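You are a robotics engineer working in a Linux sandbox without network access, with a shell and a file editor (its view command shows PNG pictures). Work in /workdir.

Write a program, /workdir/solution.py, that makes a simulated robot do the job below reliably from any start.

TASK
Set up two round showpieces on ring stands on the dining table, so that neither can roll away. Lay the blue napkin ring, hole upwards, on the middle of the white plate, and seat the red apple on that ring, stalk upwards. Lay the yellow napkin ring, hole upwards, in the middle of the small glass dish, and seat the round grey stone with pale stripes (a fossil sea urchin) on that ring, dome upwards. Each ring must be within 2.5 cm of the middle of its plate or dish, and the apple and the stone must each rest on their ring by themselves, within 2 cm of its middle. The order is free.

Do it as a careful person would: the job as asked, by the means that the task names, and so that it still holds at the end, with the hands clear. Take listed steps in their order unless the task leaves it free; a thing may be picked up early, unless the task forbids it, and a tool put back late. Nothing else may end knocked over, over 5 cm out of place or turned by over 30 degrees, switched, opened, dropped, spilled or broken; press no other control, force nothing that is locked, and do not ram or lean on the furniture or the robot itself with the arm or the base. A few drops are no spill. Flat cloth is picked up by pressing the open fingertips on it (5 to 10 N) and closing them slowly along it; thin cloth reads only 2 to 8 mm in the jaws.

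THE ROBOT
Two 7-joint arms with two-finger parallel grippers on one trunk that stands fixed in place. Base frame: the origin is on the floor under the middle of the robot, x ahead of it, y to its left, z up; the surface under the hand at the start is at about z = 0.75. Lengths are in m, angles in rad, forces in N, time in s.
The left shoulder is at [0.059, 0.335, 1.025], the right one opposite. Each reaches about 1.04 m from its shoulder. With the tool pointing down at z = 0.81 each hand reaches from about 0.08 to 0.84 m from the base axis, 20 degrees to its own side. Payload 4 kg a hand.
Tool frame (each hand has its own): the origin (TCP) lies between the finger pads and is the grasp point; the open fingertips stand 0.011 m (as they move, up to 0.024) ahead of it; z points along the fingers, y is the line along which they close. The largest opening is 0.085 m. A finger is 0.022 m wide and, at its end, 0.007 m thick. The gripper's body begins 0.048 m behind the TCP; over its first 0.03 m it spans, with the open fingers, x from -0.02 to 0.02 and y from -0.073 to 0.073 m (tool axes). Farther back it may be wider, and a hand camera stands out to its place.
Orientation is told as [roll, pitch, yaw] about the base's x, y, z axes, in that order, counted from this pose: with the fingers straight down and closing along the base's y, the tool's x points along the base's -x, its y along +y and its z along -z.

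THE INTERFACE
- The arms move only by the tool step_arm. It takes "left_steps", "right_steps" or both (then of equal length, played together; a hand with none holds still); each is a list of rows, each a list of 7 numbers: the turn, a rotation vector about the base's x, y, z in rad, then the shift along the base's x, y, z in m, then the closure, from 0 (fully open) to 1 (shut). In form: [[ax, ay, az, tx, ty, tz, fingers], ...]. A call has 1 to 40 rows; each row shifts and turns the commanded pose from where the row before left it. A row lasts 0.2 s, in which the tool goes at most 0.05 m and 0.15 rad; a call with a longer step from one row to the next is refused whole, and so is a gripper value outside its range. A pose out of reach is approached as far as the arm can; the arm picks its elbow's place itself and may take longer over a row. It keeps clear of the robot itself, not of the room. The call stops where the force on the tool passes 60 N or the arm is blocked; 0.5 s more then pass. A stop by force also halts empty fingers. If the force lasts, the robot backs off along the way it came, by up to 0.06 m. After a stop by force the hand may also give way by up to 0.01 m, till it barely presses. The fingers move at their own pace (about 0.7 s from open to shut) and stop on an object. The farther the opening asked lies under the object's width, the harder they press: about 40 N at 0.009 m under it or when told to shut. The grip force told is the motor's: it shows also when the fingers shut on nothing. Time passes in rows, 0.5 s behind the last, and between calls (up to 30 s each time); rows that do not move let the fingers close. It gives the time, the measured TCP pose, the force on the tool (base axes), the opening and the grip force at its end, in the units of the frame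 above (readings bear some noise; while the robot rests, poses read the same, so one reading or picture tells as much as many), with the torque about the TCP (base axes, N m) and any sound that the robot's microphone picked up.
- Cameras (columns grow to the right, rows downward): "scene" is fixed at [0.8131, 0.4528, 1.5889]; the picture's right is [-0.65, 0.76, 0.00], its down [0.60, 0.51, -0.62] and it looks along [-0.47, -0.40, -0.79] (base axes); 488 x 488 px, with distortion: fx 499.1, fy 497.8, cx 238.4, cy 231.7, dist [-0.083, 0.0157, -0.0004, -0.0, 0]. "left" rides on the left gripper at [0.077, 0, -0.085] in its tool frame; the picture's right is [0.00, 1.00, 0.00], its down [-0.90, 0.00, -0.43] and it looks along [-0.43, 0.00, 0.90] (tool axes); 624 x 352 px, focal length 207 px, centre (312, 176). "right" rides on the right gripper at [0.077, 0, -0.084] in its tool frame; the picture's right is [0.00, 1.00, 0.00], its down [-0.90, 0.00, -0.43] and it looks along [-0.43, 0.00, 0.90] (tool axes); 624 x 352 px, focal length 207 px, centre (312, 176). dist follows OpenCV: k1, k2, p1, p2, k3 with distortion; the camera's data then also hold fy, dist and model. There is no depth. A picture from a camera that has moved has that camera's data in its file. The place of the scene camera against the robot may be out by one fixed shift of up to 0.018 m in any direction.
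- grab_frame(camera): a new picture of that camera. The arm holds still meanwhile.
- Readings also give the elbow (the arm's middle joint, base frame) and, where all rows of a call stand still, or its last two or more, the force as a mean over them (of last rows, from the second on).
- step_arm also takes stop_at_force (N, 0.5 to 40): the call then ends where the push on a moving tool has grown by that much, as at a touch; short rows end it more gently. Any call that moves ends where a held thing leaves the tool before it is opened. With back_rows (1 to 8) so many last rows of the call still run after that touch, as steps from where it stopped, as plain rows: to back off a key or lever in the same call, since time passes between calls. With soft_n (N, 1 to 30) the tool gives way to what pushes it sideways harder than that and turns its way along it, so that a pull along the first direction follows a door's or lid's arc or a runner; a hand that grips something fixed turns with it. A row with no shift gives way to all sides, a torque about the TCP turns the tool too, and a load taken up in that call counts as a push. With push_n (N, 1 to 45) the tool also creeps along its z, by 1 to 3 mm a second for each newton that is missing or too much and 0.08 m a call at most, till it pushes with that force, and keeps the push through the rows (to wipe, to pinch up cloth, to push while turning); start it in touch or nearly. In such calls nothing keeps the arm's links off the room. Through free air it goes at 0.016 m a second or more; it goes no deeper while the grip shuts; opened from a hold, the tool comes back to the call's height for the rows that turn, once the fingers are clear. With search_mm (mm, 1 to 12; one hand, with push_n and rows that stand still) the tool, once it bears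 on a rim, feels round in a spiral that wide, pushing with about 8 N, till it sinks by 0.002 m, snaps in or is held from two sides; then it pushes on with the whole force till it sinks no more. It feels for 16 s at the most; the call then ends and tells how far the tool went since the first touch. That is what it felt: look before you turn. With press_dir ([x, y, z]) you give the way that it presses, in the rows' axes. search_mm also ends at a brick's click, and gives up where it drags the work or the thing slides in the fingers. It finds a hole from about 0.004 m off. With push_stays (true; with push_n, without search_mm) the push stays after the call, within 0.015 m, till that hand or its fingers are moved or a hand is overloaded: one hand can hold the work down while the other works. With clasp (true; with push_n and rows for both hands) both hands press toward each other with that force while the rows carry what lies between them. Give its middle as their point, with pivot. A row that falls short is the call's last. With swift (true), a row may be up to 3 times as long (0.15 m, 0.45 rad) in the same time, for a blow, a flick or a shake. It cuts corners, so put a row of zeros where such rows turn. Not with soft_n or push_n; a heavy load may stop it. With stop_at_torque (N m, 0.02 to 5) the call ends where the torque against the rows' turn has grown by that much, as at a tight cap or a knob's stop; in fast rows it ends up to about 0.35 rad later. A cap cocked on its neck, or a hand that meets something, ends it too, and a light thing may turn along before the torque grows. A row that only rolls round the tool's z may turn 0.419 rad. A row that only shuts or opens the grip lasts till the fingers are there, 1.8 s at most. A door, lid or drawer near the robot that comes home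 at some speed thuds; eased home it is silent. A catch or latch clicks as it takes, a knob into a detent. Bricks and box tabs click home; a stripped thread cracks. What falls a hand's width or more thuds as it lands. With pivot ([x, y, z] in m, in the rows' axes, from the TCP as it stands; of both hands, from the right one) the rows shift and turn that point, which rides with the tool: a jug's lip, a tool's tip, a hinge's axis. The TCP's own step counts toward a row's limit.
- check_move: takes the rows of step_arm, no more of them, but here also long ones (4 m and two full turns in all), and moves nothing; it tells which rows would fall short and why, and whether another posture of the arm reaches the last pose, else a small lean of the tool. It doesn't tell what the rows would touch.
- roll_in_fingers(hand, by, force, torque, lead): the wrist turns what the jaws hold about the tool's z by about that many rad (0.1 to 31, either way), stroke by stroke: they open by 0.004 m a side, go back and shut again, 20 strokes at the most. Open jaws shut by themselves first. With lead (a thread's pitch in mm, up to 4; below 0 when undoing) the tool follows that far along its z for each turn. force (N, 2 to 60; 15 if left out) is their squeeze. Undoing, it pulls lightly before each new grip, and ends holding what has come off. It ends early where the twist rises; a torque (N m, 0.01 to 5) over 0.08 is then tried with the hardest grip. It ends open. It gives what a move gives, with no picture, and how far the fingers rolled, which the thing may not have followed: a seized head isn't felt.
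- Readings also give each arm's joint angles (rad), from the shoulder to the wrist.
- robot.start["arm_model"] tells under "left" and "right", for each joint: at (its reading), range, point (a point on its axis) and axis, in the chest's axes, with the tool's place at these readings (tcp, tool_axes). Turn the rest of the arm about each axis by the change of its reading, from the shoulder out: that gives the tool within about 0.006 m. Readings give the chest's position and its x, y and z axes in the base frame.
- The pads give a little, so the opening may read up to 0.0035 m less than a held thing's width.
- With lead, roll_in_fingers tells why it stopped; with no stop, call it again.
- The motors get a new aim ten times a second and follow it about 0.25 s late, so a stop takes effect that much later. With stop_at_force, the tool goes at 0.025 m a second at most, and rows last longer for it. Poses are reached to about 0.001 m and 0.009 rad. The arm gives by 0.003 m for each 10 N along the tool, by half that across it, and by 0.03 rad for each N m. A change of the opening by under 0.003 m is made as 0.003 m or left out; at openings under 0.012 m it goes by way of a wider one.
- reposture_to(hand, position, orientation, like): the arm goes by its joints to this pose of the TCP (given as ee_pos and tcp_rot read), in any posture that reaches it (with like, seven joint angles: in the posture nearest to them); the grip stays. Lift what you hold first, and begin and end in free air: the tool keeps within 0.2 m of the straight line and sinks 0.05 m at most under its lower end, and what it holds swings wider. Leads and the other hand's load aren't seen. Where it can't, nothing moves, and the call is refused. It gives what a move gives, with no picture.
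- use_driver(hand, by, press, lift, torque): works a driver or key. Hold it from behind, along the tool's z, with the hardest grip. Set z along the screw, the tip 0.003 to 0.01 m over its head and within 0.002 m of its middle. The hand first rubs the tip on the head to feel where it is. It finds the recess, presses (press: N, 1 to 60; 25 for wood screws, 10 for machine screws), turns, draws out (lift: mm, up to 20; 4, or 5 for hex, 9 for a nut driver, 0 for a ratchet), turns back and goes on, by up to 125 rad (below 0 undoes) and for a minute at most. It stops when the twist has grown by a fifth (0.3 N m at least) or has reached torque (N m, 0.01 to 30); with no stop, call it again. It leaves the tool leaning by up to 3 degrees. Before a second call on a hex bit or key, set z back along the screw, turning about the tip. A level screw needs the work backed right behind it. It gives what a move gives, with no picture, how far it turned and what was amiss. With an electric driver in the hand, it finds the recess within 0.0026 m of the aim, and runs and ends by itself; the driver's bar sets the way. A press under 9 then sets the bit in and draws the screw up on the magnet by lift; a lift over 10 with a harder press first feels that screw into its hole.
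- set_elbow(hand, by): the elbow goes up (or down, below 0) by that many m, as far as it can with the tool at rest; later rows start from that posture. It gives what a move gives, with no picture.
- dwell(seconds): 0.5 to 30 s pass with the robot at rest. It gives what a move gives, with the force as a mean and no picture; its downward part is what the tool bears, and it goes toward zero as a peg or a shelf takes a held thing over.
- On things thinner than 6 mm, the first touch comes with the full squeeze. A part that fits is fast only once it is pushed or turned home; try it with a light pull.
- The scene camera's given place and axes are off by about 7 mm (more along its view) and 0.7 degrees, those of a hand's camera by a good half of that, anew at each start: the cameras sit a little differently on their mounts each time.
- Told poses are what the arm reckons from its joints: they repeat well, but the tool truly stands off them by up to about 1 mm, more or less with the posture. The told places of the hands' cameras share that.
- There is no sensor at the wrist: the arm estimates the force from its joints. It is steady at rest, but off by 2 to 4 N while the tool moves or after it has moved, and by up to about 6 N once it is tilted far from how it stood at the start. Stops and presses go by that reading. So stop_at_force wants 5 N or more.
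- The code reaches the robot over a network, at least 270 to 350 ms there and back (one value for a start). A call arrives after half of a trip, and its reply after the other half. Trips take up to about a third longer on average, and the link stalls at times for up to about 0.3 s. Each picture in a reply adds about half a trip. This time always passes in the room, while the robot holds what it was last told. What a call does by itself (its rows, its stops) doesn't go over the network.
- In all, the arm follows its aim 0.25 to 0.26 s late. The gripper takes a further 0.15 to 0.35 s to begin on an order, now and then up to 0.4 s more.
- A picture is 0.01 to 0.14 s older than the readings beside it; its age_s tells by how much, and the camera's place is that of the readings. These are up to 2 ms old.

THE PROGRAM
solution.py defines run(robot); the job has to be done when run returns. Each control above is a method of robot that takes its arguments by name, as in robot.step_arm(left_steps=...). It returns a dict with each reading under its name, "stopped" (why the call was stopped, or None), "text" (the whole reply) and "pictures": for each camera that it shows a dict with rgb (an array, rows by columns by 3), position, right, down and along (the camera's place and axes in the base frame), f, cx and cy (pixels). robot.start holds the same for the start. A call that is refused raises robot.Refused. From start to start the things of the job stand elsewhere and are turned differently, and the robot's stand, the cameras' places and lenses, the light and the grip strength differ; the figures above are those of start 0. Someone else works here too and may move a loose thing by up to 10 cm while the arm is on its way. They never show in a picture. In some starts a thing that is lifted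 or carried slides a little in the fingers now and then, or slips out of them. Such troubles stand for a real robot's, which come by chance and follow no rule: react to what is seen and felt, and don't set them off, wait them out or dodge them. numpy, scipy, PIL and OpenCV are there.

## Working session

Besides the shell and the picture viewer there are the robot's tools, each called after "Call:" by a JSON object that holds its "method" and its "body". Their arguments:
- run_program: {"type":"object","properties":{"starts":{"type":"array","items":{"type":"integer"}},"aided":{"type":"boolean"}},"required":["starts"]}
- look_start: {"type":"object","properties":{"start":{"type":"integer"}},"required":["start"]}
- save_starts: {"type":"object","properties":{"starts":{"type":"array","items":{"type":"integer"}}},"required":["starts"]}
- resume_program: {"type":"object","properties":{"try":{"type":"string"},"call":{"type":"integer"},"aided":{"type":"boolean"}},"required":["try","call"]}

Start 0 reads:
time_s: 0.0
left_ee_pos: [0.4994, 0.2139, 1.0454]
left_tcp_rot: [0.0, 0.002, 0.004]
left_contact_force: [0.0, 0.0, 0.0]
left_moment: [0.0, 0.0, 0.0]
left_gripper_width: 0.0851
left_gripper_force: 0.0
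left_joint angles: [-0.211, 0.452, -0.737, 1.4, 0.302, 1.405, 2.615]
left_elbow: [0.2342, 0.3749, 1.405]
right_ee_pos: [0.4387, -0.138, 1.0782]
right_tcp_rot: [0.0, 0.0, 0.002]
right_contact_force: [0.0, 0.0, 0.0]
right_moment: [0.0, 0.0, 0.0]
right_gripper_width: 0.0851
right_gripper_force: 0.0
right_joint angles: [-0.017, 0.347, -0.7, 1.417, 0.222, 1.456, 2.464]
right_elbow: [0.1991, -0.339, 1.4221]
chest position: [0.0001, -0.0001, 1.0248]
chest axes: [[1.0, 0.0004, 0.0], [-0.0004, 1.0, 0.0], [0.0, 0.0, 1.0]]
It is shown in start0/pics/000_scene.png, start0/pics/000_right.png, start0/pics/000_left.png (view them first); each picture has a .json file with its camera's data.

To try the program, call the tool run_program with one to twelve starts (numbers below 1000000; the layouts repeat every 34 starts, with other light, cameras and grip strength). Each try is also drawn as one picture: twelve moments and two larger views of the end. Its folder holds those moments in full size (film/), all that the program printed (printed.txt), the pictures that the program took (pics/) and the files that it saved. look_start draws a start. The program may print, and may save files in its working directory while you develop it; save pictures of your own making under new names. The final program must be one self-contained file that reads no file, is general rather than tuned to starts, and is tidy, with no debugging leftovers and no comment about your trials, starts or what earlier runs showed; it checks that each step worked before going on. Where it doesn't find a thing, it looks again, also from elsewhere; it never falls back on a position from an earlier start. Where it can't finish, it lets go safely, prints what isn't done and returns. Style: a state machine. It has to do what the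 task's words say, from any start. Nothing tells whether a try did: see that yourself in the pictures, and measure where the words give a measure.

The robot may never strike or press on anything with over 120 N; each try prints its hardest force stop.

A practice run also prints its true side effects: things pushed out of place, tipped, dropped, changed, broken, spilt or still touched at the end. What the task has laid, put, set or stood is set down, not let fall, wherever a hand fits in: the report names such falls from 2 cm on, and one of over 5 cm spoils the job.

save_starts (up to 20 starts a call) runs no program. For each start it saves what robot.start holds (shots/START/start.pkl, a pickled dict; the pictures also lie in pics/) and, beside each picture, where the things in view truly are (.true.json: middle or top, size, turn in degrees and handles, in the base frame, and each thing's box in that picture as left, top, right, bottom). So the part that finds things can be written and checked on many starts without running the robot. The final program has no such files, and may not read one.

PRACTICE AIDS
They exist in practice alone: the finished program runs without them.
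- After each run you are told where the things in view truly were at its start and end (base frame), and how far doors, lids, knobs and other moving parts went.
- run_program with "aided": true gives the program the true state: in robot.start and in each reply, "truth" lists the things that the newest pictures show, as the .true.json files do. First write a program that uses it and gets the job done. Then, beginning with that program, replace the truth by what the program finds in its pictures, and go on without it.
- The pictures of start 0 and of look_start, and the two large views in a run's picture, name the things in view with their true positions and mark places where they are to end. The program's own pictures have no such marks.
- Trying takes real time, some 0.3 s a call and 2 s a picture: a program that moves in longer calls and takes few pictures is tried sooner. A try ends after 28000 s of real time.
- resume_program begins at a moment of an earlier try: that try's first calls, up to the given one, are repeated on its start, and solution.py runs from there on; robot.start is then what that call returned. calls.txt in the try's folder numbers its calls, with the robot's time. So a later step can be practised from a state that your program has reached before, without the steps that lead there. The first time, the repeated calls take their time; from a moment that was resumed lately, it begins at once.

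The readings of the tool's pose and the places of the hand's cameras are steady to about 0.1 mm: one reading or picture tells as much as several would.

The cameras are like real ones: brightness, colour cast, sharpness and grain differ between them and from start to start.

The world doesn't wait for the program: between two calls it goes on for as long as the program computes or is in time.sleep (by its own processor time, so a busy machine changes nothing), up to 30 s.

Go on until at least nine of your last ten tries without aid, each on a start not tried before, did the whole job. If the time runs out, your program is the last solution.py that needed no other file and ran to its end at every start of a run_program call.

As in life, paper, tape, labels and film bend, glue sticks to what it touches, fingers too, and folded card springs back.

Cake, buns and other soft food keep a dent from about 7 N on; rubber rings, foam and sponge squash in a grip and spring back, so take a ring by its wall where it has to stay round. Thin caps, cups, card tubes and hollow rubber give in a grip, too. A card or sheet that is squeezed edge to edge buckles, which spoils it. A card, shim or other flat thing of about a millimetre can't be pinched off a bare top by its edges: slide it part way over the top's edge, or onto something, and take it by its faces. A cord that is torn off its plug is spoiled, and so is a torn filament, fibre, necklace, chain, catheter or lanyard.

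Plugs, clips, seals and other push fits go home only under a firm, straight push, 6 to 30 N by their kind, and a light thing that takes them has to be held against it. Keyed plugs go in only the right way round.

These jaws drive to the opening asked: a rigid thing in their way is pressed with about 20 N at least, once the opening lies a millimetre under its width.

```bash
cd /workdir; ls -laR . | head -50; cat start0/pics/*.json; nproc; free -g; python3 -c "import cv2, scipy, numpy; print(cv2.__version__, scipy.__version__, numpy.__version__)"; pip list 2>/dev/null
```

```text
.:
total 16
drwxr-xr-x  4 agent agent 4096 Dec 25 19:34 .
drwxr-xr-x 22 root  root  4096 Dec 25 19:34 ..
drwxr-xr-x  2 agent agent 4096 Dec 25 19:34 pics
drwxr-xr-x  3 agent agent 4096 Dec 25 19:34 start0

./pics:
total 8
drwxr-xr-x 2 agent agent 4096 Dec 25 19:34 .
drwxr-xr-x 4 agent agent 4096 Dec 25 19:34 ..

./start0:
total 12
drwxr-xr-x 3 agent agent 4096 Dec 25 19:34 .
drwxr-xr-x 4 agent agent 4096 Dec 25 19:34 ..
drwxr-xr-x 2 agent agent 4096 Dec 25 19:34 pics

./start0/pics:
total 984
drwxr-xr-x 2 agent agent   4096 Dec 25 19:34 .
drwxr-xr-x 3 agent agent   4096 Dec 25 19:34 ..
-rw-r--r-- 1 agent agent    195 Jan  1  1970 000_left.json
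-rw-r--r-- 1 agent agent 314474 Jan  1  1970 000_left.png
-rw-r--r-- 1 agent agent    196 Jan  1  1970 000_right.json
-rw-r--r-- 1 agent agent 327488 Jan  1  1970 000_right.png
-rw-r--r-- 1 agent agent    273 Jan  1  1970 000_scene.json
-rw-r--r-- 1 agent agent 343052 Jan  1  1970 000_scene.png
{"position": [0.4227, 0.2148, 1.1312], "right": [-0.0031, 1.0, -0.0006], "down": [0.9034, 0.003, 0.4288], "along": [0.4288, 0.0007, -0.9034], "f": 206.8, "cx": 312.0, "cy": 176.0, "age_s": 0.025}{"position": [0.3619, -0.1382, 1.1623], "right": [-0.0011, 1.0, -0.0001], "down": [0.9029, 0.001, 0.4299], "along": [0.4299, 0.0004, -0.9029], "f": 206.8, "cx": 312.0, "cy": 176.0, "age_s": 0.027}{"position": [0.8131, 0.4528, 1.5889], "right": [-0.6471, 0.7624, 0.0], "down": [0.5997, 0.509, -0.6175], "along": [-0.4708, -0.3996, -0.7866], "f": 499.1, "cx": 238.4, "cy": 231.7, "fy": 497.8, "dist": [-0.083, 0.0157, -0.0004, -0.0, 0], "model": "radial", "age_s": 0.035}2
               total        used        free      shared  buff/cache   available
Mem:               3           0           3           0           0           3
Swap:              0           0           0
4.12.0 1.16.1 2.3.5
```

View /workdir/start0/pics/000_scene.png

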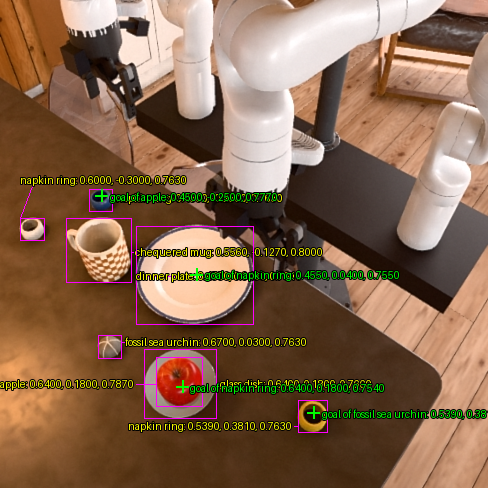

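View /workdir/start0/pics/000_right.png

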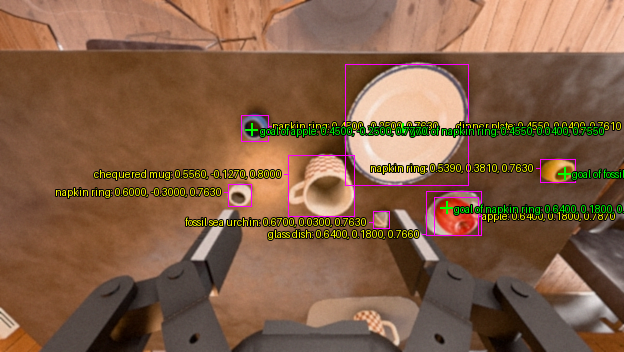

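View /workdir/start0/pics/000_left.png

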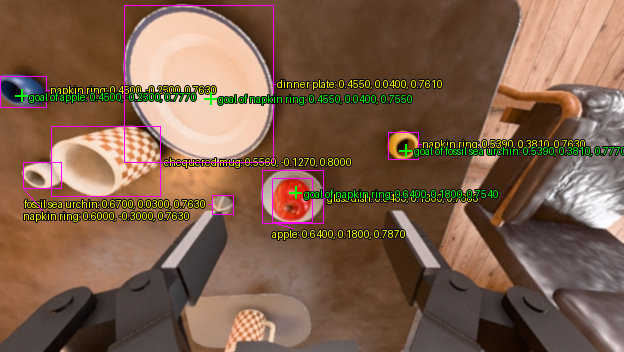

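Call:
{"method": "save_starts", "body": {"starts": [0,1,2,3,4,5,6,7,8,9,10,11,12,13,14,15,16,17,18,19]}}

```text
shots/0: start.pkl, pics/000_scene.true.json, pics/000_right.true.json, pics/000_left.true.json
shots/1: start.pkl, pics/000_scene.true.json, pics/000_right.true.json, pics/000_left.true.json
shots/2: start.pkl, pics/000_scene.true.json, pics/000_right.true.json, pics/000_left.true.json
shots/3: start.pkl, pics/000_scene.true.json, pics/000_right.true.json, pics/000_left.true.json
shots/4: start.pkl, pics/000_scene.true.json, pics/000_right.true.json, pics/000_left.true.json
shots/5: start.pkl, pics/000_scene.true.json, pics/000_right.true.json, pics/000_left.true.json
shots/6: start.pkl, pics/000_scene.true.json, pics/000_right.true.json, pics/000_left.true.json
shots/7: start.pkl, pics/000_scene.true.json, pics/000_right.true.json, pics/000_left.true.json
shots/8: start.pkl, pics/000_scene.true.json, pics/000_right.true.json, pics/000_left.true.json
shots/9: start.pkl, pics/000_scene.true.json, pics/000_right.true.json, pics/000_left.true.json
shots/10: start.pkl, pics/000_scene.true.json, pics/000_right.true.json, pics/000_left.true.json
shots/11: start.pkl, pics/000_scene.true.json, pics/000_right.true.json, pics/000_left.true.json
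shots/12: start.pkl, pics/000_scene.true.json, pics/000_right.true.json, pics/000_left.true.json
shots/13: start.pkl, pics/000_scene.true.json, pics/000_right.true.json, pics/000_left.true.json
shots/14: start.pkl, pics/000_scene.true.json, pics/000_right.true.json, pics/000_left.true.json
shots/15: start.pkl, pics/000_scene.true.json, pics/000_right.true.json, pics/000_left.true.json
shots/16: start.pkl, pics/000_scene.true.json, pics/000_right.true.json, pics/000_left.true.json
shots/17: start.pkl, pics/000_scene.true.json, pics/000_right.true.json, pics/000_left.true.json
shots/18: start.pkl, pics/000_scene.true.json, pics/000_right.true.json, pics/000_left.true.json
shots/19: start.pkl, pics/000_scene.true.json, pics/000_right.true.json, pics/000_left.true.json
```

```bash
cd /workdir; ls -R shots/0; for c in scene left right; do cat shots/0/pics/000_$c.true.json; echo; done; python3 -c "
import pickle
d=pickle.load(open('shots/0/start.pkl','rb'))
for k,v in d.items():
    if k=='pictures':
        for c,p in v.items():
            print(c,{a:(b if a!='rgb' else (b.shape,b.dtype)) for a,b in p.items()})
    else: print(k,repr(v))
"
```

```text
shots/0:
pics
start.pkl

shots/0/pics:
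000_left.json
000_left.png
000_left.true.json
000_right.json
000_right.png
000_right.true.json
000_scene.json
000_scene.png
000_scene.true.json
{"time_s": 0.0, "things": [{"name": "napkin ring", "centre": [0.45, -0.25, 0.763], "size": [0.046, 0.046, 0.026], "yaw": 90.0, "tilt": 0, "foot_top_z": [0.75, 0.776], "box": [89, 189, 112, 211]}, {"name": "table plate", "top": [0.455, 0.04, 0.755], "size": [0.111, 0.111], "yaw": 90.0}, {"name": "apple", "centre": [0.64, 0.18, 0.787], "size": [0.075, 0.075, 0.065], "yaw": 90.0, "tilt": 0, "foot_top_z": [0.754, 0.819], "box": [156, 357, 202, 406]}, {"name": "napkin ring", "centre": [0.539, 0.381, 0.763], "size": [0.046, 0.046, 0.026], "yaw": -102.0, "tilt": 0, "foot_top_z": [0.75, 0.776], "box": [298, 400, 327, 432]}, {"name": "table dish", "top": [0.64, 0.18, 0.754], "size": [0.055, 0.055], "yaw": 90.0}, {"name": "fossil sea urchin", "centre": [0.67, 0.03, 0.763], "size": [0.042, 0.042, 0.027], "yaw": 90.0, "tilt": 0, "foot_top_z": [0.75, 0.777], "box": [98, 335, 121, 358]}, {"name": "chequered mug", "centre": [0.556, -0.127, 0.8], "size": [0.125, 0.086, 0.1], "yaw": -70.0, "tilt": 0, "foot_top_z": [0.75, 0.85], "handles": [[0.575, -0.179, 0.807]], "box": [66, 218, 131, 282]}, {"name": "glass dish", "centre": [0.64, 0.18, 0.766], "size": [0.12, 0.117, 0.032], "yaw": 90.0, "tilt": 0, "foot_top_z": [0.75, 0.782], "box": [144, 349, 216, 418]}, {"name": "dinner plate", "centre": [0.455, 0.04, 0.761], "size": [0.23, 0.23, 0.022], "yaw": 90.0, "tilt": 0, "foot_top_z": [0.75, 0.772], "box": [136, 226, 253, 324]}, {"name": "napkin ring", "centre": [0.6, -0.3, 0.763], "size": [0.046, 0.046, 0.026], "yaw": 90.0, "tilt": 0, "foot_top_z": [0.75, 0.776], "box": [20, 218, 44, 240]}]}
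{"time_s": 0.0, "things": [{"name": "napkin ring", "centre": [0.45, -0.25, 0.763], "size": [0.046, 0.046, 0.026], "yaw": 90.0, "tilt": 0, "foot_top_z": [0.75, 0.776], "box": [0, 76, 46, 107]}, {"name": "table plate", "top": [0.455, 0.04, 0.755], "size": [0.111, 0.111], "yaw": 90.0}, {"name": "apple", "centre": [0.64, 0.18, 0.787], "size": [0.075, 0.075, 0.065], "yaw": 90.0, "tilt": 0, "foot_top_z": [0.754, 0.819], "box": [272, 178, 312, 222]}, {"name": "napkin ring", "centre": [0.539, 0.381, 0.763], "size": [0.046, 0.046, 0.026], "yaw": -102.0, "tilt": 0, "foot_top_z": [0.75, 0.776], "box": [388, 132, 418, 159]}, {"name": "table dish", "top": [0.64, 0.18, 0.754], "size": [0.055, 0.055], "yaw": 90.0}, {"name": "fossil sea urchin", "centre": [0.67, 0.03, 0.763], "size": [0.042, 0.042, 0.027], "yaw": 90.0, "tilt": 0, "foot_top_z": [0.75, 0.777], "box": [212, 195, 233, 214]}, {"name": "chequered mug", "centre": [0.556, -0.127, 0.8], "size": [0.125, 0.086, 0.1], "yaw": -70.0, "tilt": 0, "foot_top_z": [0.75, 0.85], "handles": [[0.575, -0.179, 0.807]], "box": [51, 126, 160, 196]}, {"name": "glass dish", "centre": [0.64, 0.18, 0.766], "size": [0.12, 0.117, 0.032], "yaw": 90.0, "tilt": 0, "foot_top_z": [0.75, 0.782], "box": [262, 170, 323, 223]}, {"name": "dinner plate", "centre": [0.455, 0.04, 0.761], "size": [0.23, 0.23, 0.022], "yaw": 90.0, "tilt": 0, "foot_top_z": [0.75, 0.772], "box": [124, 5, 273, 162]}, {"name": "napkin ring", "centre": [0.6, -0.3, 0.763], "size": [0.046, 0.046, 0.026], "yaw": 90.0, "tilt": 0, "foot_top_z": [0.75, 0.776], "box": [23, 162, 61, 188]}]}
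{"time_s": 0.0, "things": [{"name": "napkin ring", "centre": [0.45, -0.25, 0.763], "size": [0.046, 0.046, 0.026], "yaw": 90.0, "tilt": 0, "foot_top_z": [0.75, 0.776], "box": [241, 115, 268, 141]}, {"name": "table plate", "top": [0.455, 0.04, 0.755], "size": [0.111, 0.111], "yaw": 90.0}, {"name": "apple", "centre": [0.64, 0.18, 0.787], "size": [0.075, 0.075, 0.065], "yaw": 90.0, "tilt": 0, "foot_top_z": [0.754, 0.819], "box": [434, 197, 478, 235]}, {"name": "napkin ring", "centre": [0.539, 0.381, 0.763], "size": [0.046, 0.046, 0.026], "yaw": -102.0, "tilt": 0, "foot_top_z": [0.75, 0.776], "box": [540, 159, 575, 182]}, {"name": "table dish", "top": [0.64, 0.18, 0.754], "size": [0.055, 0.055], "yaw": 90.0}, {"name": "fossil sea urchin", "centre": [0.67, 0.03, 0.763], "size": [0.042, 0.042, 0.027], "yaw": 90.0, "tilt": 0, "foot_top_z": [0.75, 0.777], "box": [373, 211, 389, 228]}, {"name": "chequered mug", "centre": [0.556, -0.127, 0.8], "size": [0.125, 0.086, 0.1], "yaw": -70.0, "tilt": 0, "foot_top_z": [0.75, 0.85], "handles": [[0.575, -0.179, 0.807]], "box": [288, 155, 354, 216]}, {"name": "glass dish", "centre": [0.64, 0.18, 0.766], "size": [0.12, 0.117, 0.032], "yaw": 90.0, "tilt": 0, "foot_top_z": [0.75, 0.782], "box": [426, 191, 481, 235]}, {"name": "dinner plate", "centre": [0.455, 0.04, 0.761], "size": [0.23, 0.23, 0.022], "yaw": 90.0, "tilt": 0, "foot_top_z": [0.75, 0.772], "box": [345, 64, 468, 185]}, {"name": "napkin ring", "centre": [0.6, -0.3, 0.763], "size": [0.046, 0.046, 0.026], "yaw": 90.0, "tilt": 0, "foot_top_z": [0.75, 0.776], "box": [228, 184, 251, 206]}]}
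stopped None
text 'time_s: 0.0\nleft_ee_pos: [0.4994, 0.2139, 1.0454]\nleft_tcp_rot: [0.0, 0.002, 0.004]\nleft_contact_force: [0.0, 0.0, 0.0]\nleft_moment: [0.0, 0.0, 0.0]\nleft_gripper_width: 0.0851\nleft_gripper_force: 0.0\nleft_joint angles: [-0.211, 0.452, -0.737, 1.4, 0.302, 1.405, 2.615]\nleft_elbow: [0.2342, 0.3749, 1.405]\nright_ee_pos: [0.4387, -0.138, 1.0782]\nright_tcp_rot: [0.0, 0.0, 0.002]\nright_contact_force: [0.0, 0.0, 0.0]\nright_moment: [0.0, 0.0, 0.0]\nright_gripper_width: 0.0851\nright_gripper_force: 0.0\nright_joint angles: [-0.017, 0.347, -0.7, 1.417, 0.222, 1.456, 2.464]\nright_elbow: [0.1991, -0.339, 1.4221]\nchest position: [0.0001, -0.0001, 1.0248]\nchest axes: [[1.0, 0.0004, 0.0], [-0.0004, 1.0, 0.0], [0.0, 0.0, 1.0]]'
time_s 0.0
left_ee_pos [0.4994, 0.2139, 1.0454]
left_tcp_rot [0.0, 0.002, 0.004]
left_contact_force [0.0, 0.0, 0.0]
left_moment [0.0, 0.0, 0.0]
left_gripper_width 0.0851
left_gripper_force 0.0
left_joint angles [-0.211, 0.452, -0.737, 1.4, 0.302, 1.405, 2.615]
left_elbow [0.2342, 0.3749, 1.405]
right_ee_pos [0.4387, -0.138, 1.0782]
right_tcp_rot [0.0, 0.0, 0.002]
right_contact_force [0.0, 0.0, 0.0]
right_moment [0.0, 0.0, 0.0]
right_gripper_width 0.0851
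right_gripper_force 0.0
right_joint angles [-0.017, 0.347, -0.7, 1.417, 0.222, 1.456, 2.464]
right_elbow [0.1991, -0.339, 1.4221]
chest position [0.0001, -0.0001, 1.0248]
chest axes [[1.0, 0.0004, 0.0], [-0.0004, 1.0, 0.0], [0.0, 0.0, 1.0]]
scene {'position': array([0.8131, 0.4528, 1.5889]), 'right': array([-0.6471,  0.7624,  0.    ]), 'down': array([ 0.5997,  0.509 , -0.6175]), 'along': array([-0.4708, -0.3996, -0.7866]), 'f': 499.1, 'cx': 238.4, 'cy': 231.7, 'fy': 497.8, 'dist': array([-0.083 ,  0.0157, -0.0004, -0.    ,  0.    ]), 'model': 'radial', 'age_s': 0.035, 'rgb': ((488, 488, 3), dtype('uint8'))}
right {'position': array([ 0.3619, -0.1382,  1.1623]), 'right': array([-1.1e-03,  1.0e+00, -1.0e-04]), 'down': array([0.9029, 0.001 , 0.4299]), 'along': array([ 4.299e-01,  4.000e-04, -9.029e-01]), 'f': 206.8, 'cx': 312.0, 'cy': 176.0, 'age_s': 0.027, 'rgb': ((352, 624, 3), dtype('uint8'))}
left {'position': array([0.4227, 0.2148, 1.1312]), 'right': array([-3.1e-03,  1.0e+00, -6.0e-04]), 'down': array([0.9034, 0.003 , 0.4288]), 'along': array([ 4.288e-01,  7.000e-04, -9.034e-01]), 'f': 206.8, 'cx': 312.0, 'cy': 176.0, 'age_s': 0.025, 'rgb': ((352, 624, 3), dtype('uint8'))}
arm_model {'left': {'at': [-0.21153, 0.45204, -0.73705, 1.39958, 0.30194, 1.40551, 2.61433], 'range': [[-3.05433, 3.05433], [-2.19911, 2.19911], [-3.05433, 3.05433], [0.03491, 2.53073], [-3.05433, 3.05433], [-2.04204, 2.04204], [-3.05433, 3.05433]], 'point': [[0.06, 0.33, -0.1284], [0.0589, 0.3353, 0.0], [0.1474, 0.3608, 0.1892], [0.2345, 0.3746, 0.3804], [0.4096, 0.2662, 0.3477], [0.4999, 0.2138, 0.3302], [0.4997, 0.2136, 0.1628]], 'axis': [[0.0, 0.0, -1.0], [-0.2099, 0.9777, 0.0], [0.4271, 0.0917, 0.8995], [0.4356, 0.8509, -0.2936], [0.8535, -0.4941, -0.1655], [0.5009, 0.8655, -0.0004], [-0.0011,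 0.0002, -1.0]], 'slides': [False, False, False, False, False, False, False], 'tcp': [0.4995, 0.2137, 0.0207], 'tool_axes': [[-1.0, -0.0026, 0.0011], [-0.0026, 1.0, 0.0002], [-0.0011, 0.0002, -1.0]]}, 'right': {'at': [-0.01745, 0.34697, -0.699, 1.41773, 0.22166, 1.45595, 2.4651], 'range': [[-3.05433, 3.05433], [-2.19911, 2.19911], [-3.05433, 3.05433], [0.03491, 2.53073], [-3.05433, 3.05433], [-2.04204, 2.04204], [-3.05433, 3.05433]], 'point': [[0.06, -0.33, -0.1284], [0.0599, -0.3354, 0.0], [0.1313, -0.343, 0.1978], [0.1991, -0.3393, 0.3971], [0.3567, -0.2046, 0.3747], [0.4386, -0.1385, 0.3627], [0.4386, -0.1383, 0.1952]], 'axis': [[0.0, 0.0, 1.0], [0.0175, 0.9998, 0.0], [-0.3401, 0.0059, -0.9404], [-0.5917, 0.7759, 0.2189], [-0.7743, -0.6225, 0.1139], [-0.6266, 0.7794, 0.0004], [-0.0003, -0.0007, 1.0]], 'slides': [False, False, False, False, False, False, False], 'tcp': [0.4386, -0.1382, 0.0532], 'tool_axes': [[-1.0, -0.0007, -0.0003], [-0.0007, 1.0, 0.0007], [0.0003, 0.0007, -1.0]]}}
```

```bash
cd /workdir; mkdir -p dev; cat > dev/mont.py <<'E'
import sys,pickle,numpy as np,cv2
cam=sys.argv[1]; st=[int(s) for s in sys.argv[4:]]; nc=int(sys.argv[3])
ims=[]
for s in st:
    d=pickle.load(open(f'shots/{s}/start.pkl','rb'))
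    im=d['pictures'][cam]['rgb'][...,::-1].copy()
    cv2.putText(im,str(s),(5,20),0,0.7,(0,255,0),2)
    ims.append(im)
while len(ims)%nc: ims.append(np.zeros_like(ims[0]))
cv2.imwrite(sys.argv[2],np.vstack([np.hstack(ims[i:i+nc]) for i in range(0,len(ims),nc)]))
E
python3 dev/mont.py scene dev/m1.png 4 0 1 2 3 4 5 6 7 8 9 10 11; python3 dev/mont.py scene dev/m2.png 4 12 13 14 15 16 17 18 19
python3 - <<'E'
import json,pickle
for s in range(20):
    seen={}
    for c in ['scene','left','right']:
        for t in json.load(open(f'/workdir/shots/{s}/pics/000_{c}.true.json'))['things']:
            if 'centre' in t: seen[(t['name'],tuple(t['centre']))]=t
    d=pickle.load(open(f'/workdir/shots/{s}/start.pkl','rb'))
    print('---',s,d['left_ee_pos'],d['right_ee_pos'],d['pictures']['scene']['position'])
    for k,t in sorted(seen.items()): print('   ',k,t['size'],t['yaw'],t['tilt'],t['foot_top_z'])
E
```

```text
--- 0 [0.4994, 0.2139, 1.0454] [0.4387, -0.138, 1.0782] [0.8131 0.4528 1.5889]
    ('apple', (0.64, 0.18, 0.787)) [0.075, 0.075, 0.065] 90.0 0 [0.754, 0.819]
    ('chequered mug', (0.556, -0.127, 0.8)) [0.125, 0.086, 0.1] -70.0 0 [0.75, 0.85]
    ('dinner plate', (0.455, 0.04, 0.761)) [0.23, 0.23, 0.022] 90.0 0 [0.75, 0.772]
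    ('fossil sea urchin', (0.67, 0.03, 0.763)) [0.042, 0.042, 0.027] 90.0 0 [0.75, 0.777]
    ('glass dish', (0.64, 0.18, 0.766)) [0.12, 0.117, 0.032] 90.0 0 [0.75, 0.782]
    ('napkin ring', (0.45, -0.25, 0.763)) [0.046, 0.046, 0.026] 90.0 0 [0.75, 0.776]
    ('napkin ring', (0.539, 0.381, 0.763)) [0.046, 0.046, 0.026] -102.0 0 [0.75, 0.776]
    ('napkin ring', (0.6, -0.3, 0.763)) [0.046, 0.046, 0.026] 90.0 0 [0.75, 0.776]
--- 1 [0.4881, 0.2391, 0.9987] [0.4928, -0.2289, 1.0427] [0.9785 0.6767 1.7412]
    ('apple', (0.64, 0.13, 0.787)) [0.075, 0.075, 0.065] 90.0 0 [0.754, 0.819]
    ('chequered mug', (0.556, -0.177, 0.8)) [0.125, 0.086, 0.1] -70.0 0 [0.75, 0.85]
    ('dinner plate', (0.455, -0.01, 0.761)) [0.23, 0.23, 0.022] 90.0 0 [0.75, 0.772]
    ('fossil sea urchin', (0.67, -0.02, 0.763)) [0.042, 0.042, 0.027] 90.0 0 [0.75, 0.777]
    ('glass dish', (0.64, 0.13, 0.766)) [0.12, 0.117, 0.032] 90.0 0 [0.75, 0.782]
    ('napkin ring', (0.397, 0.33, 0.763)) [0.046, 0.046, 0.026] 90.0 0 [0.75, 0.776]
    ('napkin ring', (0.45, -0.3, 0.763)) [0.046, 0.046, 0.026] 90.0 0 [0.75, 0.776]
    ('napkin ring', (0.6, -0.35, 0.763)) [0.046, 0.046, 0.026] 90.0 0 [0.75, 0.776]
--- 2 [0.5116, 0.1837, 1.0395] [0.4354, -0.1478, 1.0647] [ 0.9484 -0.0781  1.5909]
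    ('apple', (0.64, 0.13, 0.787)) [0.075, 0.075, 0.065] 90.0 0 [0.754, 0.819]
    ('chequered mug', (0.556, -0.177, 0.8)) [0.125, 0.086, 0.1] -70.0 0 [0.75, 0.85]
    ('dinner plate', (0.455, -0.01, 0.761)) [0.23, 0.23, 0.022] 90.0 0 [0.75, 0.772]
    ('fossil sea urchin', (0.67, -0.02, 0.763)) [0.042, 0.042, 0.027] 90.0 0 [0.75, 0.777]
    ('glass dish', (0.64, 0.13, 0.766)) [0.12, 0.117, 0.032] 90.0 0 [0.75, 0.782]
    ('napkin ring', (0.45, -0.3, 0.763)) [0.046, 0.046, 0.026] 90.0 0 [0.75, 0.776]
    ('napkin ring', (0.524, 0.341, 0.763)) [0.046, 0.046, 0.026] -81.0 0 [0.75, 0.776]
    ('napkin ring', (0.6, -0.35, 0.763)) [0.046, 0.046, 0.026] 90.0 0 [0.75, 0.776]
--- 3 [0.4902, 0.2339, 1.046] [0.5107, -0.186, 1.0348] [1.0412 0.4807 1.7926]
    ('apple', (0.64, 0.13, 0.787)) [0.075, 0.075, 0.065] 90.0 0 [0.754, 0.819]
    ('chequered mug', (0.556, -0.177, 0.8)) [0.125, 0.086, 0.1] -70.0 0 [0.75, 0.85]
    ('dinner plate', (0.455, -0.01, 0.761)) [0.23, 0.23, 0.022] 90.0 0 [0.75, 0.772]
    ('fossil sea urchin', (0.67, -0.02, 0.763)) [0.042, 0.042, 0.027] 90.0 0 [0.75, 0.777]
    ('glass dish', (0.64, 0.13, 0.766)) [0.12, 0.117, 0.032] 90.0 0 [0.75, 0.782]
    ('napkin ring', (0.45, -0.3, 0.763)) [0.046, 0.046, 0.026] 90.0 0 [0.75, 0.776]
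    ('napkin ring', (0.556, 0.268, 0.763)) [0.046, 0.046, 0.026] 37.0 0 [0.75, 0.776]
    ('napkin ring', (0.6, -0.35, 0.763)) [0.046, 0.046, 0.026] 90.0 0 [0.75, 0.776]
--- 4 [0.5179, 0.163, 1.0045] [0.4843, -0.2468, 1.0265] [1.0216 0.5788 1.744 ]
    ('apple', (0.64, 0.13, 0.787)) [0.075, 0.075, 0.065] 90.0 0 [0.754, 0.819]
    ('chequered mug', (0.556, -0.177, 0.8)) [0.125, 0.086, 0.1] -70.0 0 [0.75, 0.85]
    ('dinner plate', (0.455, -0.01, 0.761)) [0.23, 0.23, 0.022] 90.0 0 [0.75, 0.772]
    ('fossil sea urchin', (0.67, -0.02, 0.763)) [0.042, 0.042, 0.027] 90.0 0 [0.75, 0.777]
    ('glass dish', (0.64, 0.13, 0.766)) [0.12, 0.117, 0.032] 90.0 0 [0.75, 0.782]
    ('napkin ring', (0.45, -0.3, 0.763)) [0.046, 0.046, 0.026] 90.0 0 [0.75, 0.776]
    ('napkin ring', (0.571, 0.271, 0.763)) [0.046, 0.046, 0.026] 18.0 0 [0.75, 0.776]
    ('napkin ring', (0.6, -0.35, 0.763)) [0.046, 0.046, 0.026] 90.0 0 [0.75, 0.776]
--- 5 [0.512, 0.1839, 1.0302] [0.4702, -0.273, 1.0758] [0.9867 0.3264 1.4284]
    ('apple', (0.69, 0.13, 0.787)) [0.075, 0.075, 0.065] 90.0 0 [0.754, 0.819]
    ('chequered mug', (0.606, -0.177, 0.8)) [0.125, 0.086, 0.1] -70.0 0 [0.75, 0.85]
    ('dinner plate', (0.505, -0.01, 0.761)) [0.23, 0.23, 0.022] 90.0 0 [0.75, 0.772]
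    ('fossil sea urchin', (0.72, -0.02, 0.763)) [0.042, 0.042, 0.027] 90.0 0 [0.75, 0.777]
    ('glass dish', (0.69, 0.13, 0.766)) [0.12, 0.117, 0.032] 90.0 0 [0.75, 0.782]
    ('napkin ring', (0.5, -0.3, 0.763)) [0.046, 0.046, 0.026] 90.0 0 [0.75, 0.776]
    ('napkin ring', (0.572, 0.223, 0.763)) [0.046, 0.046, 0.026] 178.0 0 [0.75, 0.776]
    ('napkin ring', (0.65, -0.35, 0.763)) [0.046, 0.046, 0.026] 90.0 0 [0.75, 0.776]
--- 6 [0.5118, 0.1803, 1.0463] [0.4775, -0.2601, 1.0606] [0.9    0.3296 1.4834]
    ('apple', (0.64, 0.13, 0.787)) [0.075, 0.075, 0.065] 90.0 0 [0.754, 0.819]
    ('chequered mug', (0.556, -0.177, 0.8)) [0.125, 0.086, 0.1] -70.0 0 [0.75, 0.85]
    ('dinner plate', (0.455, -0.01, 0.761)) [0.23, 0.23, 0.022] 90.0 0 [0.75, 0.772]
    ('fossil sea urchin', (0.67, -0.02, 0.763)) [0.042, 0.042, 0.027] 90.0 0 [0.75, 0.777]
    ('glass dish', (0.64, 0.13, 0.766)) [0.12, 0.117, 0.032] 90.0 0 [0.75, 0.782]
    ('napkin ring', (0.354, 0.249, 0.763)) [0.046, 0.046, 0.026] -94.0 0 [0.75, 0.776]
    ('napkin ring', (0.45, -0.3, 0.763)) [0.046, 0.046, 0.026] 90.0 0 [0.75, 0.776]
    ('napkin ring', (0.6, -0.35, 0.763)) [0.046, 0.046, 0.026] 90.0 0 [0.75, 0.776]
--- 7 [0.4841, 0.2471, 1.02] [0.5124, -0.1798, 1.0132] [ 1.4313 -0.0976  1.5336]
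    ('apple', (0.64, 0.13, 0.787)) [0.075, 0.075, 0.065] 90.0 0 [0.754, 0.819]
    ('chequered mug', (0.556, -0.177, 0.8)) [0.125, 0.086, 0.1] -70.0 0 [0.75, 0.85]
    ('dinner plate', (0.455, -0.01, 0.761)) [0.23, 0.23, 0.022] 90.0 0 [0.75, 0.772]
    ('fossil sea urchin', (0.67, -0.02, 0.763)) [0.042, 0.042, 0.027] 90.0 0 [0.75, 0.777]
    ('glass dish', (0.64, 0.13, 0.766)) [0.12, 0.117, 0.032] 90.0 0 [0.75, 0.782]
    ('napkin ring', (0.45, -0.3, 0.763)) [0.046, 0.046, 0.026] 90.0 0 [0.75, 0.776]
    ('napkin ring', (0.543, 0.265, 0.763)) [0.046, 0.046, 0.026] -76.0 0 [0.75, 0.776]
    ('napkin ring', (0.6, -0.35, 0.763)) [0.046, 0.046, 0.026] 90.0 0 [0.75, 0.776]
--- 8 [0.4429, 0.1239, 1.039] [0.4934, -0.2285, 1.0376] [0.9609 0.1287 1.5221]
    ('apple', (0.64, 0.13, 0.787)) [0.075, 0.075, 0.065] 90.0 0 [0.754, 0.819]
    ('chequered mug', (0.556, -0.177, 0.8)) [0.125, 0.086, 0.1] -70.0 0 [0.75, 0.85]
    ('dinner plate', (0.455, -0.01, 0.761)) [0.23, 0.23, 0.022] 90.0 0 [0.75, 0.772]
    ('fossil sea urchin', (0.67, -0.02, 0.763)) [0.042, 0.042, 0.027] 90.0 0 [0.75, 0.777]
    ('glass dish', (0.64, 0.13, 0.766)) [0.12, 0.117, 0.032] 90.0 0 [0.75, 0.782]
    ('napkin ring', (0.45, -0.3, 0.763)) [0.046, 0.046, 0.026] 90.0 0 [0.75, 0.776]
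    ('napkin ring', (0.515, 0.247, 0.763)) [0.046, 0.046, 0.026] -146.0 0 [0.75, 0.776]
    ('napkin ring', (0.6, -0.35, 0.763)) [0.046, 0.046, 0.026] 90.0 0 [0.75, 0.776]
--- 9 [0.4152, 0.1973, 1.0893] [0.5115, -0.1844, 1.003] [0.4336 0.7401 1.3767]
    ('apple', (0.64, 0.18, 0.787)) [0.075, 0.075, 0.065] 90.0 0 [0.754, 0.819]
    ('chequered mug', (0.556, -0.127, 0.8)) [0.125, 0.086, 0.1] -70.0 0 [0.75, 0.85]
    ('dinner plate', (0.455, 0.04, 0.761)) [0.23, 0.23, 0.022] 90.0 0 [0.75, 0.772]
    ('fossil sea urchin', (0.67, 0.03, 0.763)) [0.042, 0.042, 0.027] 90.0 0 [0.75, 0.777]
    ('glass dish', (0.64, 0.18, 0.766)) [0.12, 0.117, 0.032] 90.0 0 [0.75, 0.782]
    ('napkin ring', (0.396, 0.346, 0.763)) [0.046, 0.046, 0.026] -76.0 0 [0.75, 0.776]
    ('napkin ring', (0.45, -0.25, 0.763)) [0.046, 0.046, 0.026] 90.0 0 [0.75, 0.776]
    ('napkin ring', (0.6, -0.3, 0.763)) [0.046, 0.046, 0.026] 90.0 0 [0.75, 0.776]
--- 10 [0.5196, 0.1603, 1.0241] [0.5012, -0.2103, 1.0143] [1.1685 0.2135 1.8323]
    ('apple', (0.64, 0.13, 0.787)) [0.075, 0.075, 0.065] 90.0 0 [0.754, 0.819]
    ('chequered mug', (0.556, -0.177, 0.8)) [0.125, 0.086, 0.1] -70.0 0 [0.75, 0.85]
    ('dinner plate', (0.455, -0.01, 0.761)) [0.23, 0.23, 0.022] 90.0 0 [0.75, 0.772]
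    ('fossil sea urchin', (0.67, -0.02, 0.763)) [0.042, 0.042, 0.027] 90.0 0 [0.75, 0.777]
    ('glass dish', (0.64, 0.13, 0.766)) [0.12, 0.117, 0.032] 90.0 0 [0.75, 0.782]
    ('napkin ring', (0.45, -0.3, 0.763)) [0.046, 0.046, 0.026] 90.0 0 [0.75, 0.776]
    ('napkin ring', (0.48, 0.314, 0.763)) [0.046, 0.046, 0.026] 3.0 0 [0.75, 0.776]
    ('napkin ring', (0.6, -0.35, 0.763)) [0.046, 0.046, 0.026] 90.0 0 [0.75, 0.776]
--- 11 [0.5053, 0.1999, 1.0435] [0.435, -0.15, 1.0793] [0.7752 0.464  1.5801]
    ('apple', (0.64, 0.18, 0.787)) [0.075, 0.075, 0.065] 90.0 0 [0.754, 0.819]
    ('chequered mug', (0.556, -0.127, 0.8)) [0.125, 0.086, 0.1] -70.0 0 [0.75, 0.85]
    ('dinner plate', (0.455, 0.04, 0.761)) [0.23, 0.23, 0.022] 90.0 0 [0.75, 0.772]
    ('fossil sea urchin', (0.67, 0.03, 0.763)) [0.042, 0.042, 0.027] 90.0 0 [0.75, 0.777]
    ('glass dish', (0.64, 0.18, 0.766)) [0.12, 0.117, 0.032] 90.0 0 [0.75, 0.782]
    ('napkin ring', (0.45, -0.25, 0.763)) [0.046, 0.046, 0.026] 90.0 0 [0.75, 0.776]
    ('napkin ring', (0.528, 0.353, 0.763)) [0.046, 0.046, 0.026] -14.0 0 [0.75, 0.776]
    ('napkin ring', (0.6, -0.3, 0.763)) [0.046, 0.046, 0.026] 90.0 0 [0.75, 0.776]
--- 12 [0.523, 0.1482, 1.0138] [0.4703, -0.2733, 1.0071] [1.1997 0.3602 1.3702]
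    ('apple', (0.79, 0.08, 0.787)) [0.075, 0.075, 0.065] 90.0 0 [0.754, 0.819]
    ('chequered mug', (0.706, -0.227, 0.8)) [0.125, 0.086, 0.1] -70.0 0 [0.75, 0.85]
    ('dinner plate', (0.605, -0.06, 0.761)) [0.23, 0.23, 0.022] 90.0 0 [0.75, 0.772]
    ('fossil sea urchin', (0.82, -0.07, 0.763)) [0.042, 0.042, 0.027] 90.0 0 [0.75, 0.777]
    ('glass dish', (0.79, 0.08, 0.766)) [0.12, 0.117, 0.032] 90.0 0 [0.75, 0.782]
    ('napkin ring', (0.6, -0.35, 0.763)) [0.046, 0.046, 0.026] 90.0 0 [0.75, 0.776]
    ('napkin ring', (0.613, 0.306, 0.763)) [0.046, 0.046, 0.026] 83.0 0 [0.75, 0.776]
    ('napkin ring', (0.75, -0.4, 0.763)) [0.046, 0.046, 0.026] 90.0 0 [0.75, 0.776]
--- 13 [0.5079, 0.1933, 1.0071] [0.4042, -0.219, 1.1006] [1.0367 0.7411 1.6996]
    ('apple', (0.69, 0.13, 0.787)) [0.075, 0.075, 0.065] 90.0 0 [0.754, 0.819]
    ('chequered mug', (0.606, -0.177, 0.8)) [0.125, 0.086, 0.1] -70.0 0 [0.75, 0.85]
    ('dinner plate', (0.505, -0.01, 0.761)) [0.23, 0.23, 0.022] 90.0 0 [0.75, 0.772]
    ('fossil sea urchin', (0.72, -0.02, 0.763)) [0.042, 0.042, 0.027] 90.0 0 [0.75, 0.777]
    ('glass dish', (0.69, 0.13, 0.766)) [0.12, 0.117, 0.032] 90.0 0 [0.75, 0.782]
    ('napkin ring', (0.5, -0.3, 0.763)) [0.046, 0.046, 0.026] 90.0 0 [0.75, 0.776]
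    ('napkin ring', (0.538, 0.323, 0.763)) [0.046, 0.046, 0.026] 117.0 0 [0.75, 0.776]
    ('napkin ring', (0.65, -0.35, 0.763)) [0.046, 0.046, 0.026] 90.0 0 [0.75, 0.776]
--- 14 [0.5015, 0.2092, 1.0182] [0.5047, -0.2015, 1.0441] [0.9313 0.1361 1.5545]
    ('apple', (0.64, 0.13, 0.787)) [0.075, 0.075, 0.065] 90.0 0 [0.754, 0.819]
    ('chequered mug', (0.556, -0.177, 0.8)) [0.125, 0.086, 0.1] -70.0 0 [0.75, 0.85]
    ('dinner plate', (0.455, -0.01, 0.761)) [0.23, 0.23, 0.022] 90.0 0 [0.75, 0.772]
    ('fossil sea urchin', (0.67, -0.02, 0.763)) [0.042, 0.042, 0.027] 90.0 0 [0.75, 0.777]
    ('glass dish', (0.64, 0.13, 0.766)) [0.12, 0.117, 0.032] 90.0 0 [0.75, 0.782]
    ('napkin ring', (0.39, 0.287, 0.763)) [0.046, 0.046, 0.026] 49.0 0 [0.75, 0.776]
    ('napkin ring', (0.45, -0.3, 0.763)) [0.046, 0.046, 0.026] 90.0 0 [0.75, 0.776]
    ('napkin ring', (0.6, -0.35, 0.763)) [0.046, 0.046, 0.026] 90.0 0 [0.75, 0.776]
--- 15 [0.4848, 0.247, 1.0237] [0.4827, -0.2499, 1.0465] [0.9418 0.2996 1.4813]
    ('apple', (0.64, 0.13, 0.787)) [0.075, 0.075, 0.065] 90.0 0 [0.754, 0.819]
    ('chequered mug', (0.556, -0.177, 0.8)) [0.125, 0.086, 0.1] -70.0 0 [0.75, 0.85]
    ('dinner plate', (0.455, -0.01, 0.761)) [0.23, 0.23, 0.022] 90.0 0 [0.75, 0.772]
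    ('fossil sea urchin', (0.67, -0.02, 0.763)) [0.042, 0.042, 0.027] 90.0 0 [0.75, 0.777]
    ('glass dish', (0.64, 0.13, 0.766)) [0.12, 0.117, 0.032] 90.0 0 [0.75, 0.782]
    ('napkin ring', (0.45, -0.3, 0.763)) [0.046, 0.046, 0.026] 90.0 0 [0.75, 0.776]
    ('napkin ring', (0.502, 0.26, 0.763)) [0.046, 0.046, 0.026] -41.0 0 [0.75, 0.776]
    ('napkin ring', (0.6, -0.35, 0.763)) [0.046, 0.046, 0.026] 90.0 0 [0.75, 0.776]
--- 16 [0.4947, 0.2252, 0.9988] [0.5064, -0.1956, 1.0283] [1.0927 0.0332 1.42  ]
    ('apple', (0.64, 0.13, 0.787)) [0.075, 0.075, 0.065] 90.0 0 [0.754, 0.819]
    ('chequered mug', (0.556, -0.177, 0.8)) [0.125, 0.086, 0.1] -70.0 0 [0.75, 0.85]
    ('dinner plate', (0.455, -0.01, 0.761)) [0.23, 0.23, 0.022] 90.0 0 [0.75, 0.772]
    ('fossil sea urchin', (0.67, -0.02, 0.763)) [0.042, 0.042, 0.027] 90.0 0 [0.75, 0.777]
    ('glass dish', (0.64, 0.13, 0.766)) [0.12, 0.117, 0.032] 90.0 0 [0.75, 0.782]
    ('napkin ring', (0.41, 0.321, 0.763)) [0.046, 0.046, 0.026] -140.0 0 [0.75, 0.776]
    ('napkin ring', (0.45, -0.3, 0.763)) [0.046, 0.046, 0.026] 90.0 0 [0.75, 0.776]
    ('napkin ring', (0.6, -0.35, 0.763)) [0.046, 0.046, 0.026] 90.0 0 [0.75, 0.776]
--- 17 [0.4789, 0.256, 1.0245] [0.5047, -0.2015, 1.0545] [0.8504 0.5283 1.4707]
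    ('apple', (0.64, 0.13, 0.787)) [0.075, 0.075, 0.065] 90.0 0 [0.754, 0.819]
    ('chequered mug', (0.556, -0.177, 0.8)) [0.125, 0.086, 0.1] -70.0 0 [0.75, 0.85]
    ('dinner plate', (0.455, -0.01, 0.761)) [0.23, 0.23, 0.022] 90.0 0 [0.75, 0.772]
    ('fossil sea urchin', (0.67, -0.02, 0.763)) [0.042, 0.042, 0.027] 90.0 0 [0.75, 0.777]
    ('glass dish', (0.64, 0.13, 0.766)) [0.12, 0.117, 0.032] 90.0 0 [0.75, 0.782]
    ('napkin ring', (0.45, -0.3, 0.763)) [0.046, 0.046, 0.026] 90.0 0 [0.75, 0.776]
    ('napkin ring', (0.471, 0.349, 0.763)) [0.046, 0.046, 0.026] -5.0 0 [0.75, 0.776]
    ('napkin ring', (0.6, -0.35, 0.763)) [0.046, 0.046, 0.026] 90.0 0 [0.75, 0.776]
--- 18 [0.4907, 0.2337, 1.0331] [0.509, -0.1907, 1.044] [0.7844 0.6595 1.7922]
    ('apple', (0.64, 0.13, 0.787)) [0.075, 0.075, 0.065] 90.0 0 [0.754, 0.819]
    ('chequered mug', (0.556, -0.177, 0.8)) [0.125, 0.086, 0.1] -70.0 0 [0.75, 0.85]
    ('dinner plate', (0.455, -0.01, 0.761)) [0.23, 0.23, 0.022] 90.0 0 [0.75, 0.772]
    ('fossil sea urchin', (0.67, -0.02, 0.763)) [0.042, 0.042, 0.027] 90.0 0 [0.75, 0.777]
    ('glass dish', (0.64, 0.13, 0.766)) [0.12, 0.117, 0.032] 90.0 0 [0.75, 0.782]
    ('napkin ring', (0.399, 0.248, 0.763)) [0.046, 0.046, 0.026] 123.0 0 [0.75, 0.776]
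    ('napkin ring', (0.45, -0.3, 0.763)) [0.046, 0.046, 0.026] 90.0 0 [0.75, 0.776]
    ('napkin ring', (0.6, -0.35, 0.763)) [0.046, 0.046, 0.026] 90.0 0 [0.75, 0.776]
--- 19 [0.4772, 0.2606, 1.0545] [0.5008, -0.211, 1.0422] [0.7472 0.4876 1.5784]
    ('apple', (0.64, 0.18, 0.787)) [0.075, 0.075, 0.065] 90.0 0 [0.754, 0.819]
    ('chequered mug', (0.556, -0.127, 0.8)) [0.125, 0.086, 0.1] -70.0 0 [0.75, 0.85]
    ('dinner plate', (0.455, 0.04, 0.761)) [0.23, 0.23, 0.022] 90.0 0 [0.75, 0.772]
    ('fossil sea urchin', (0.67, 0.03, 0.763)) [0.042, 0.042, 0.027] 90.0 0 [0.75, 0.777]
    ('glass dish', (0.64, 0.18, 0.766)) [0.12, 0.117, 0.032] 90.0 0 [0.75, 0.782]
    ('napkin ring', (0.45, -0.25, 0.763)) [0.046, 0.046, 0.026] 90.0 0 [0.75, 0.776]
    ('napkin ring', (0.531, 0.352, 0.763)) [0.046, 0.046, 0.026] 148.0 0 [0.75, 0.776]
    ('napkin ring', (0.6, -0.3, 0.763)) [0.046, 0.046, 0.026] 90.0 0 [0.75, 0.776]
```

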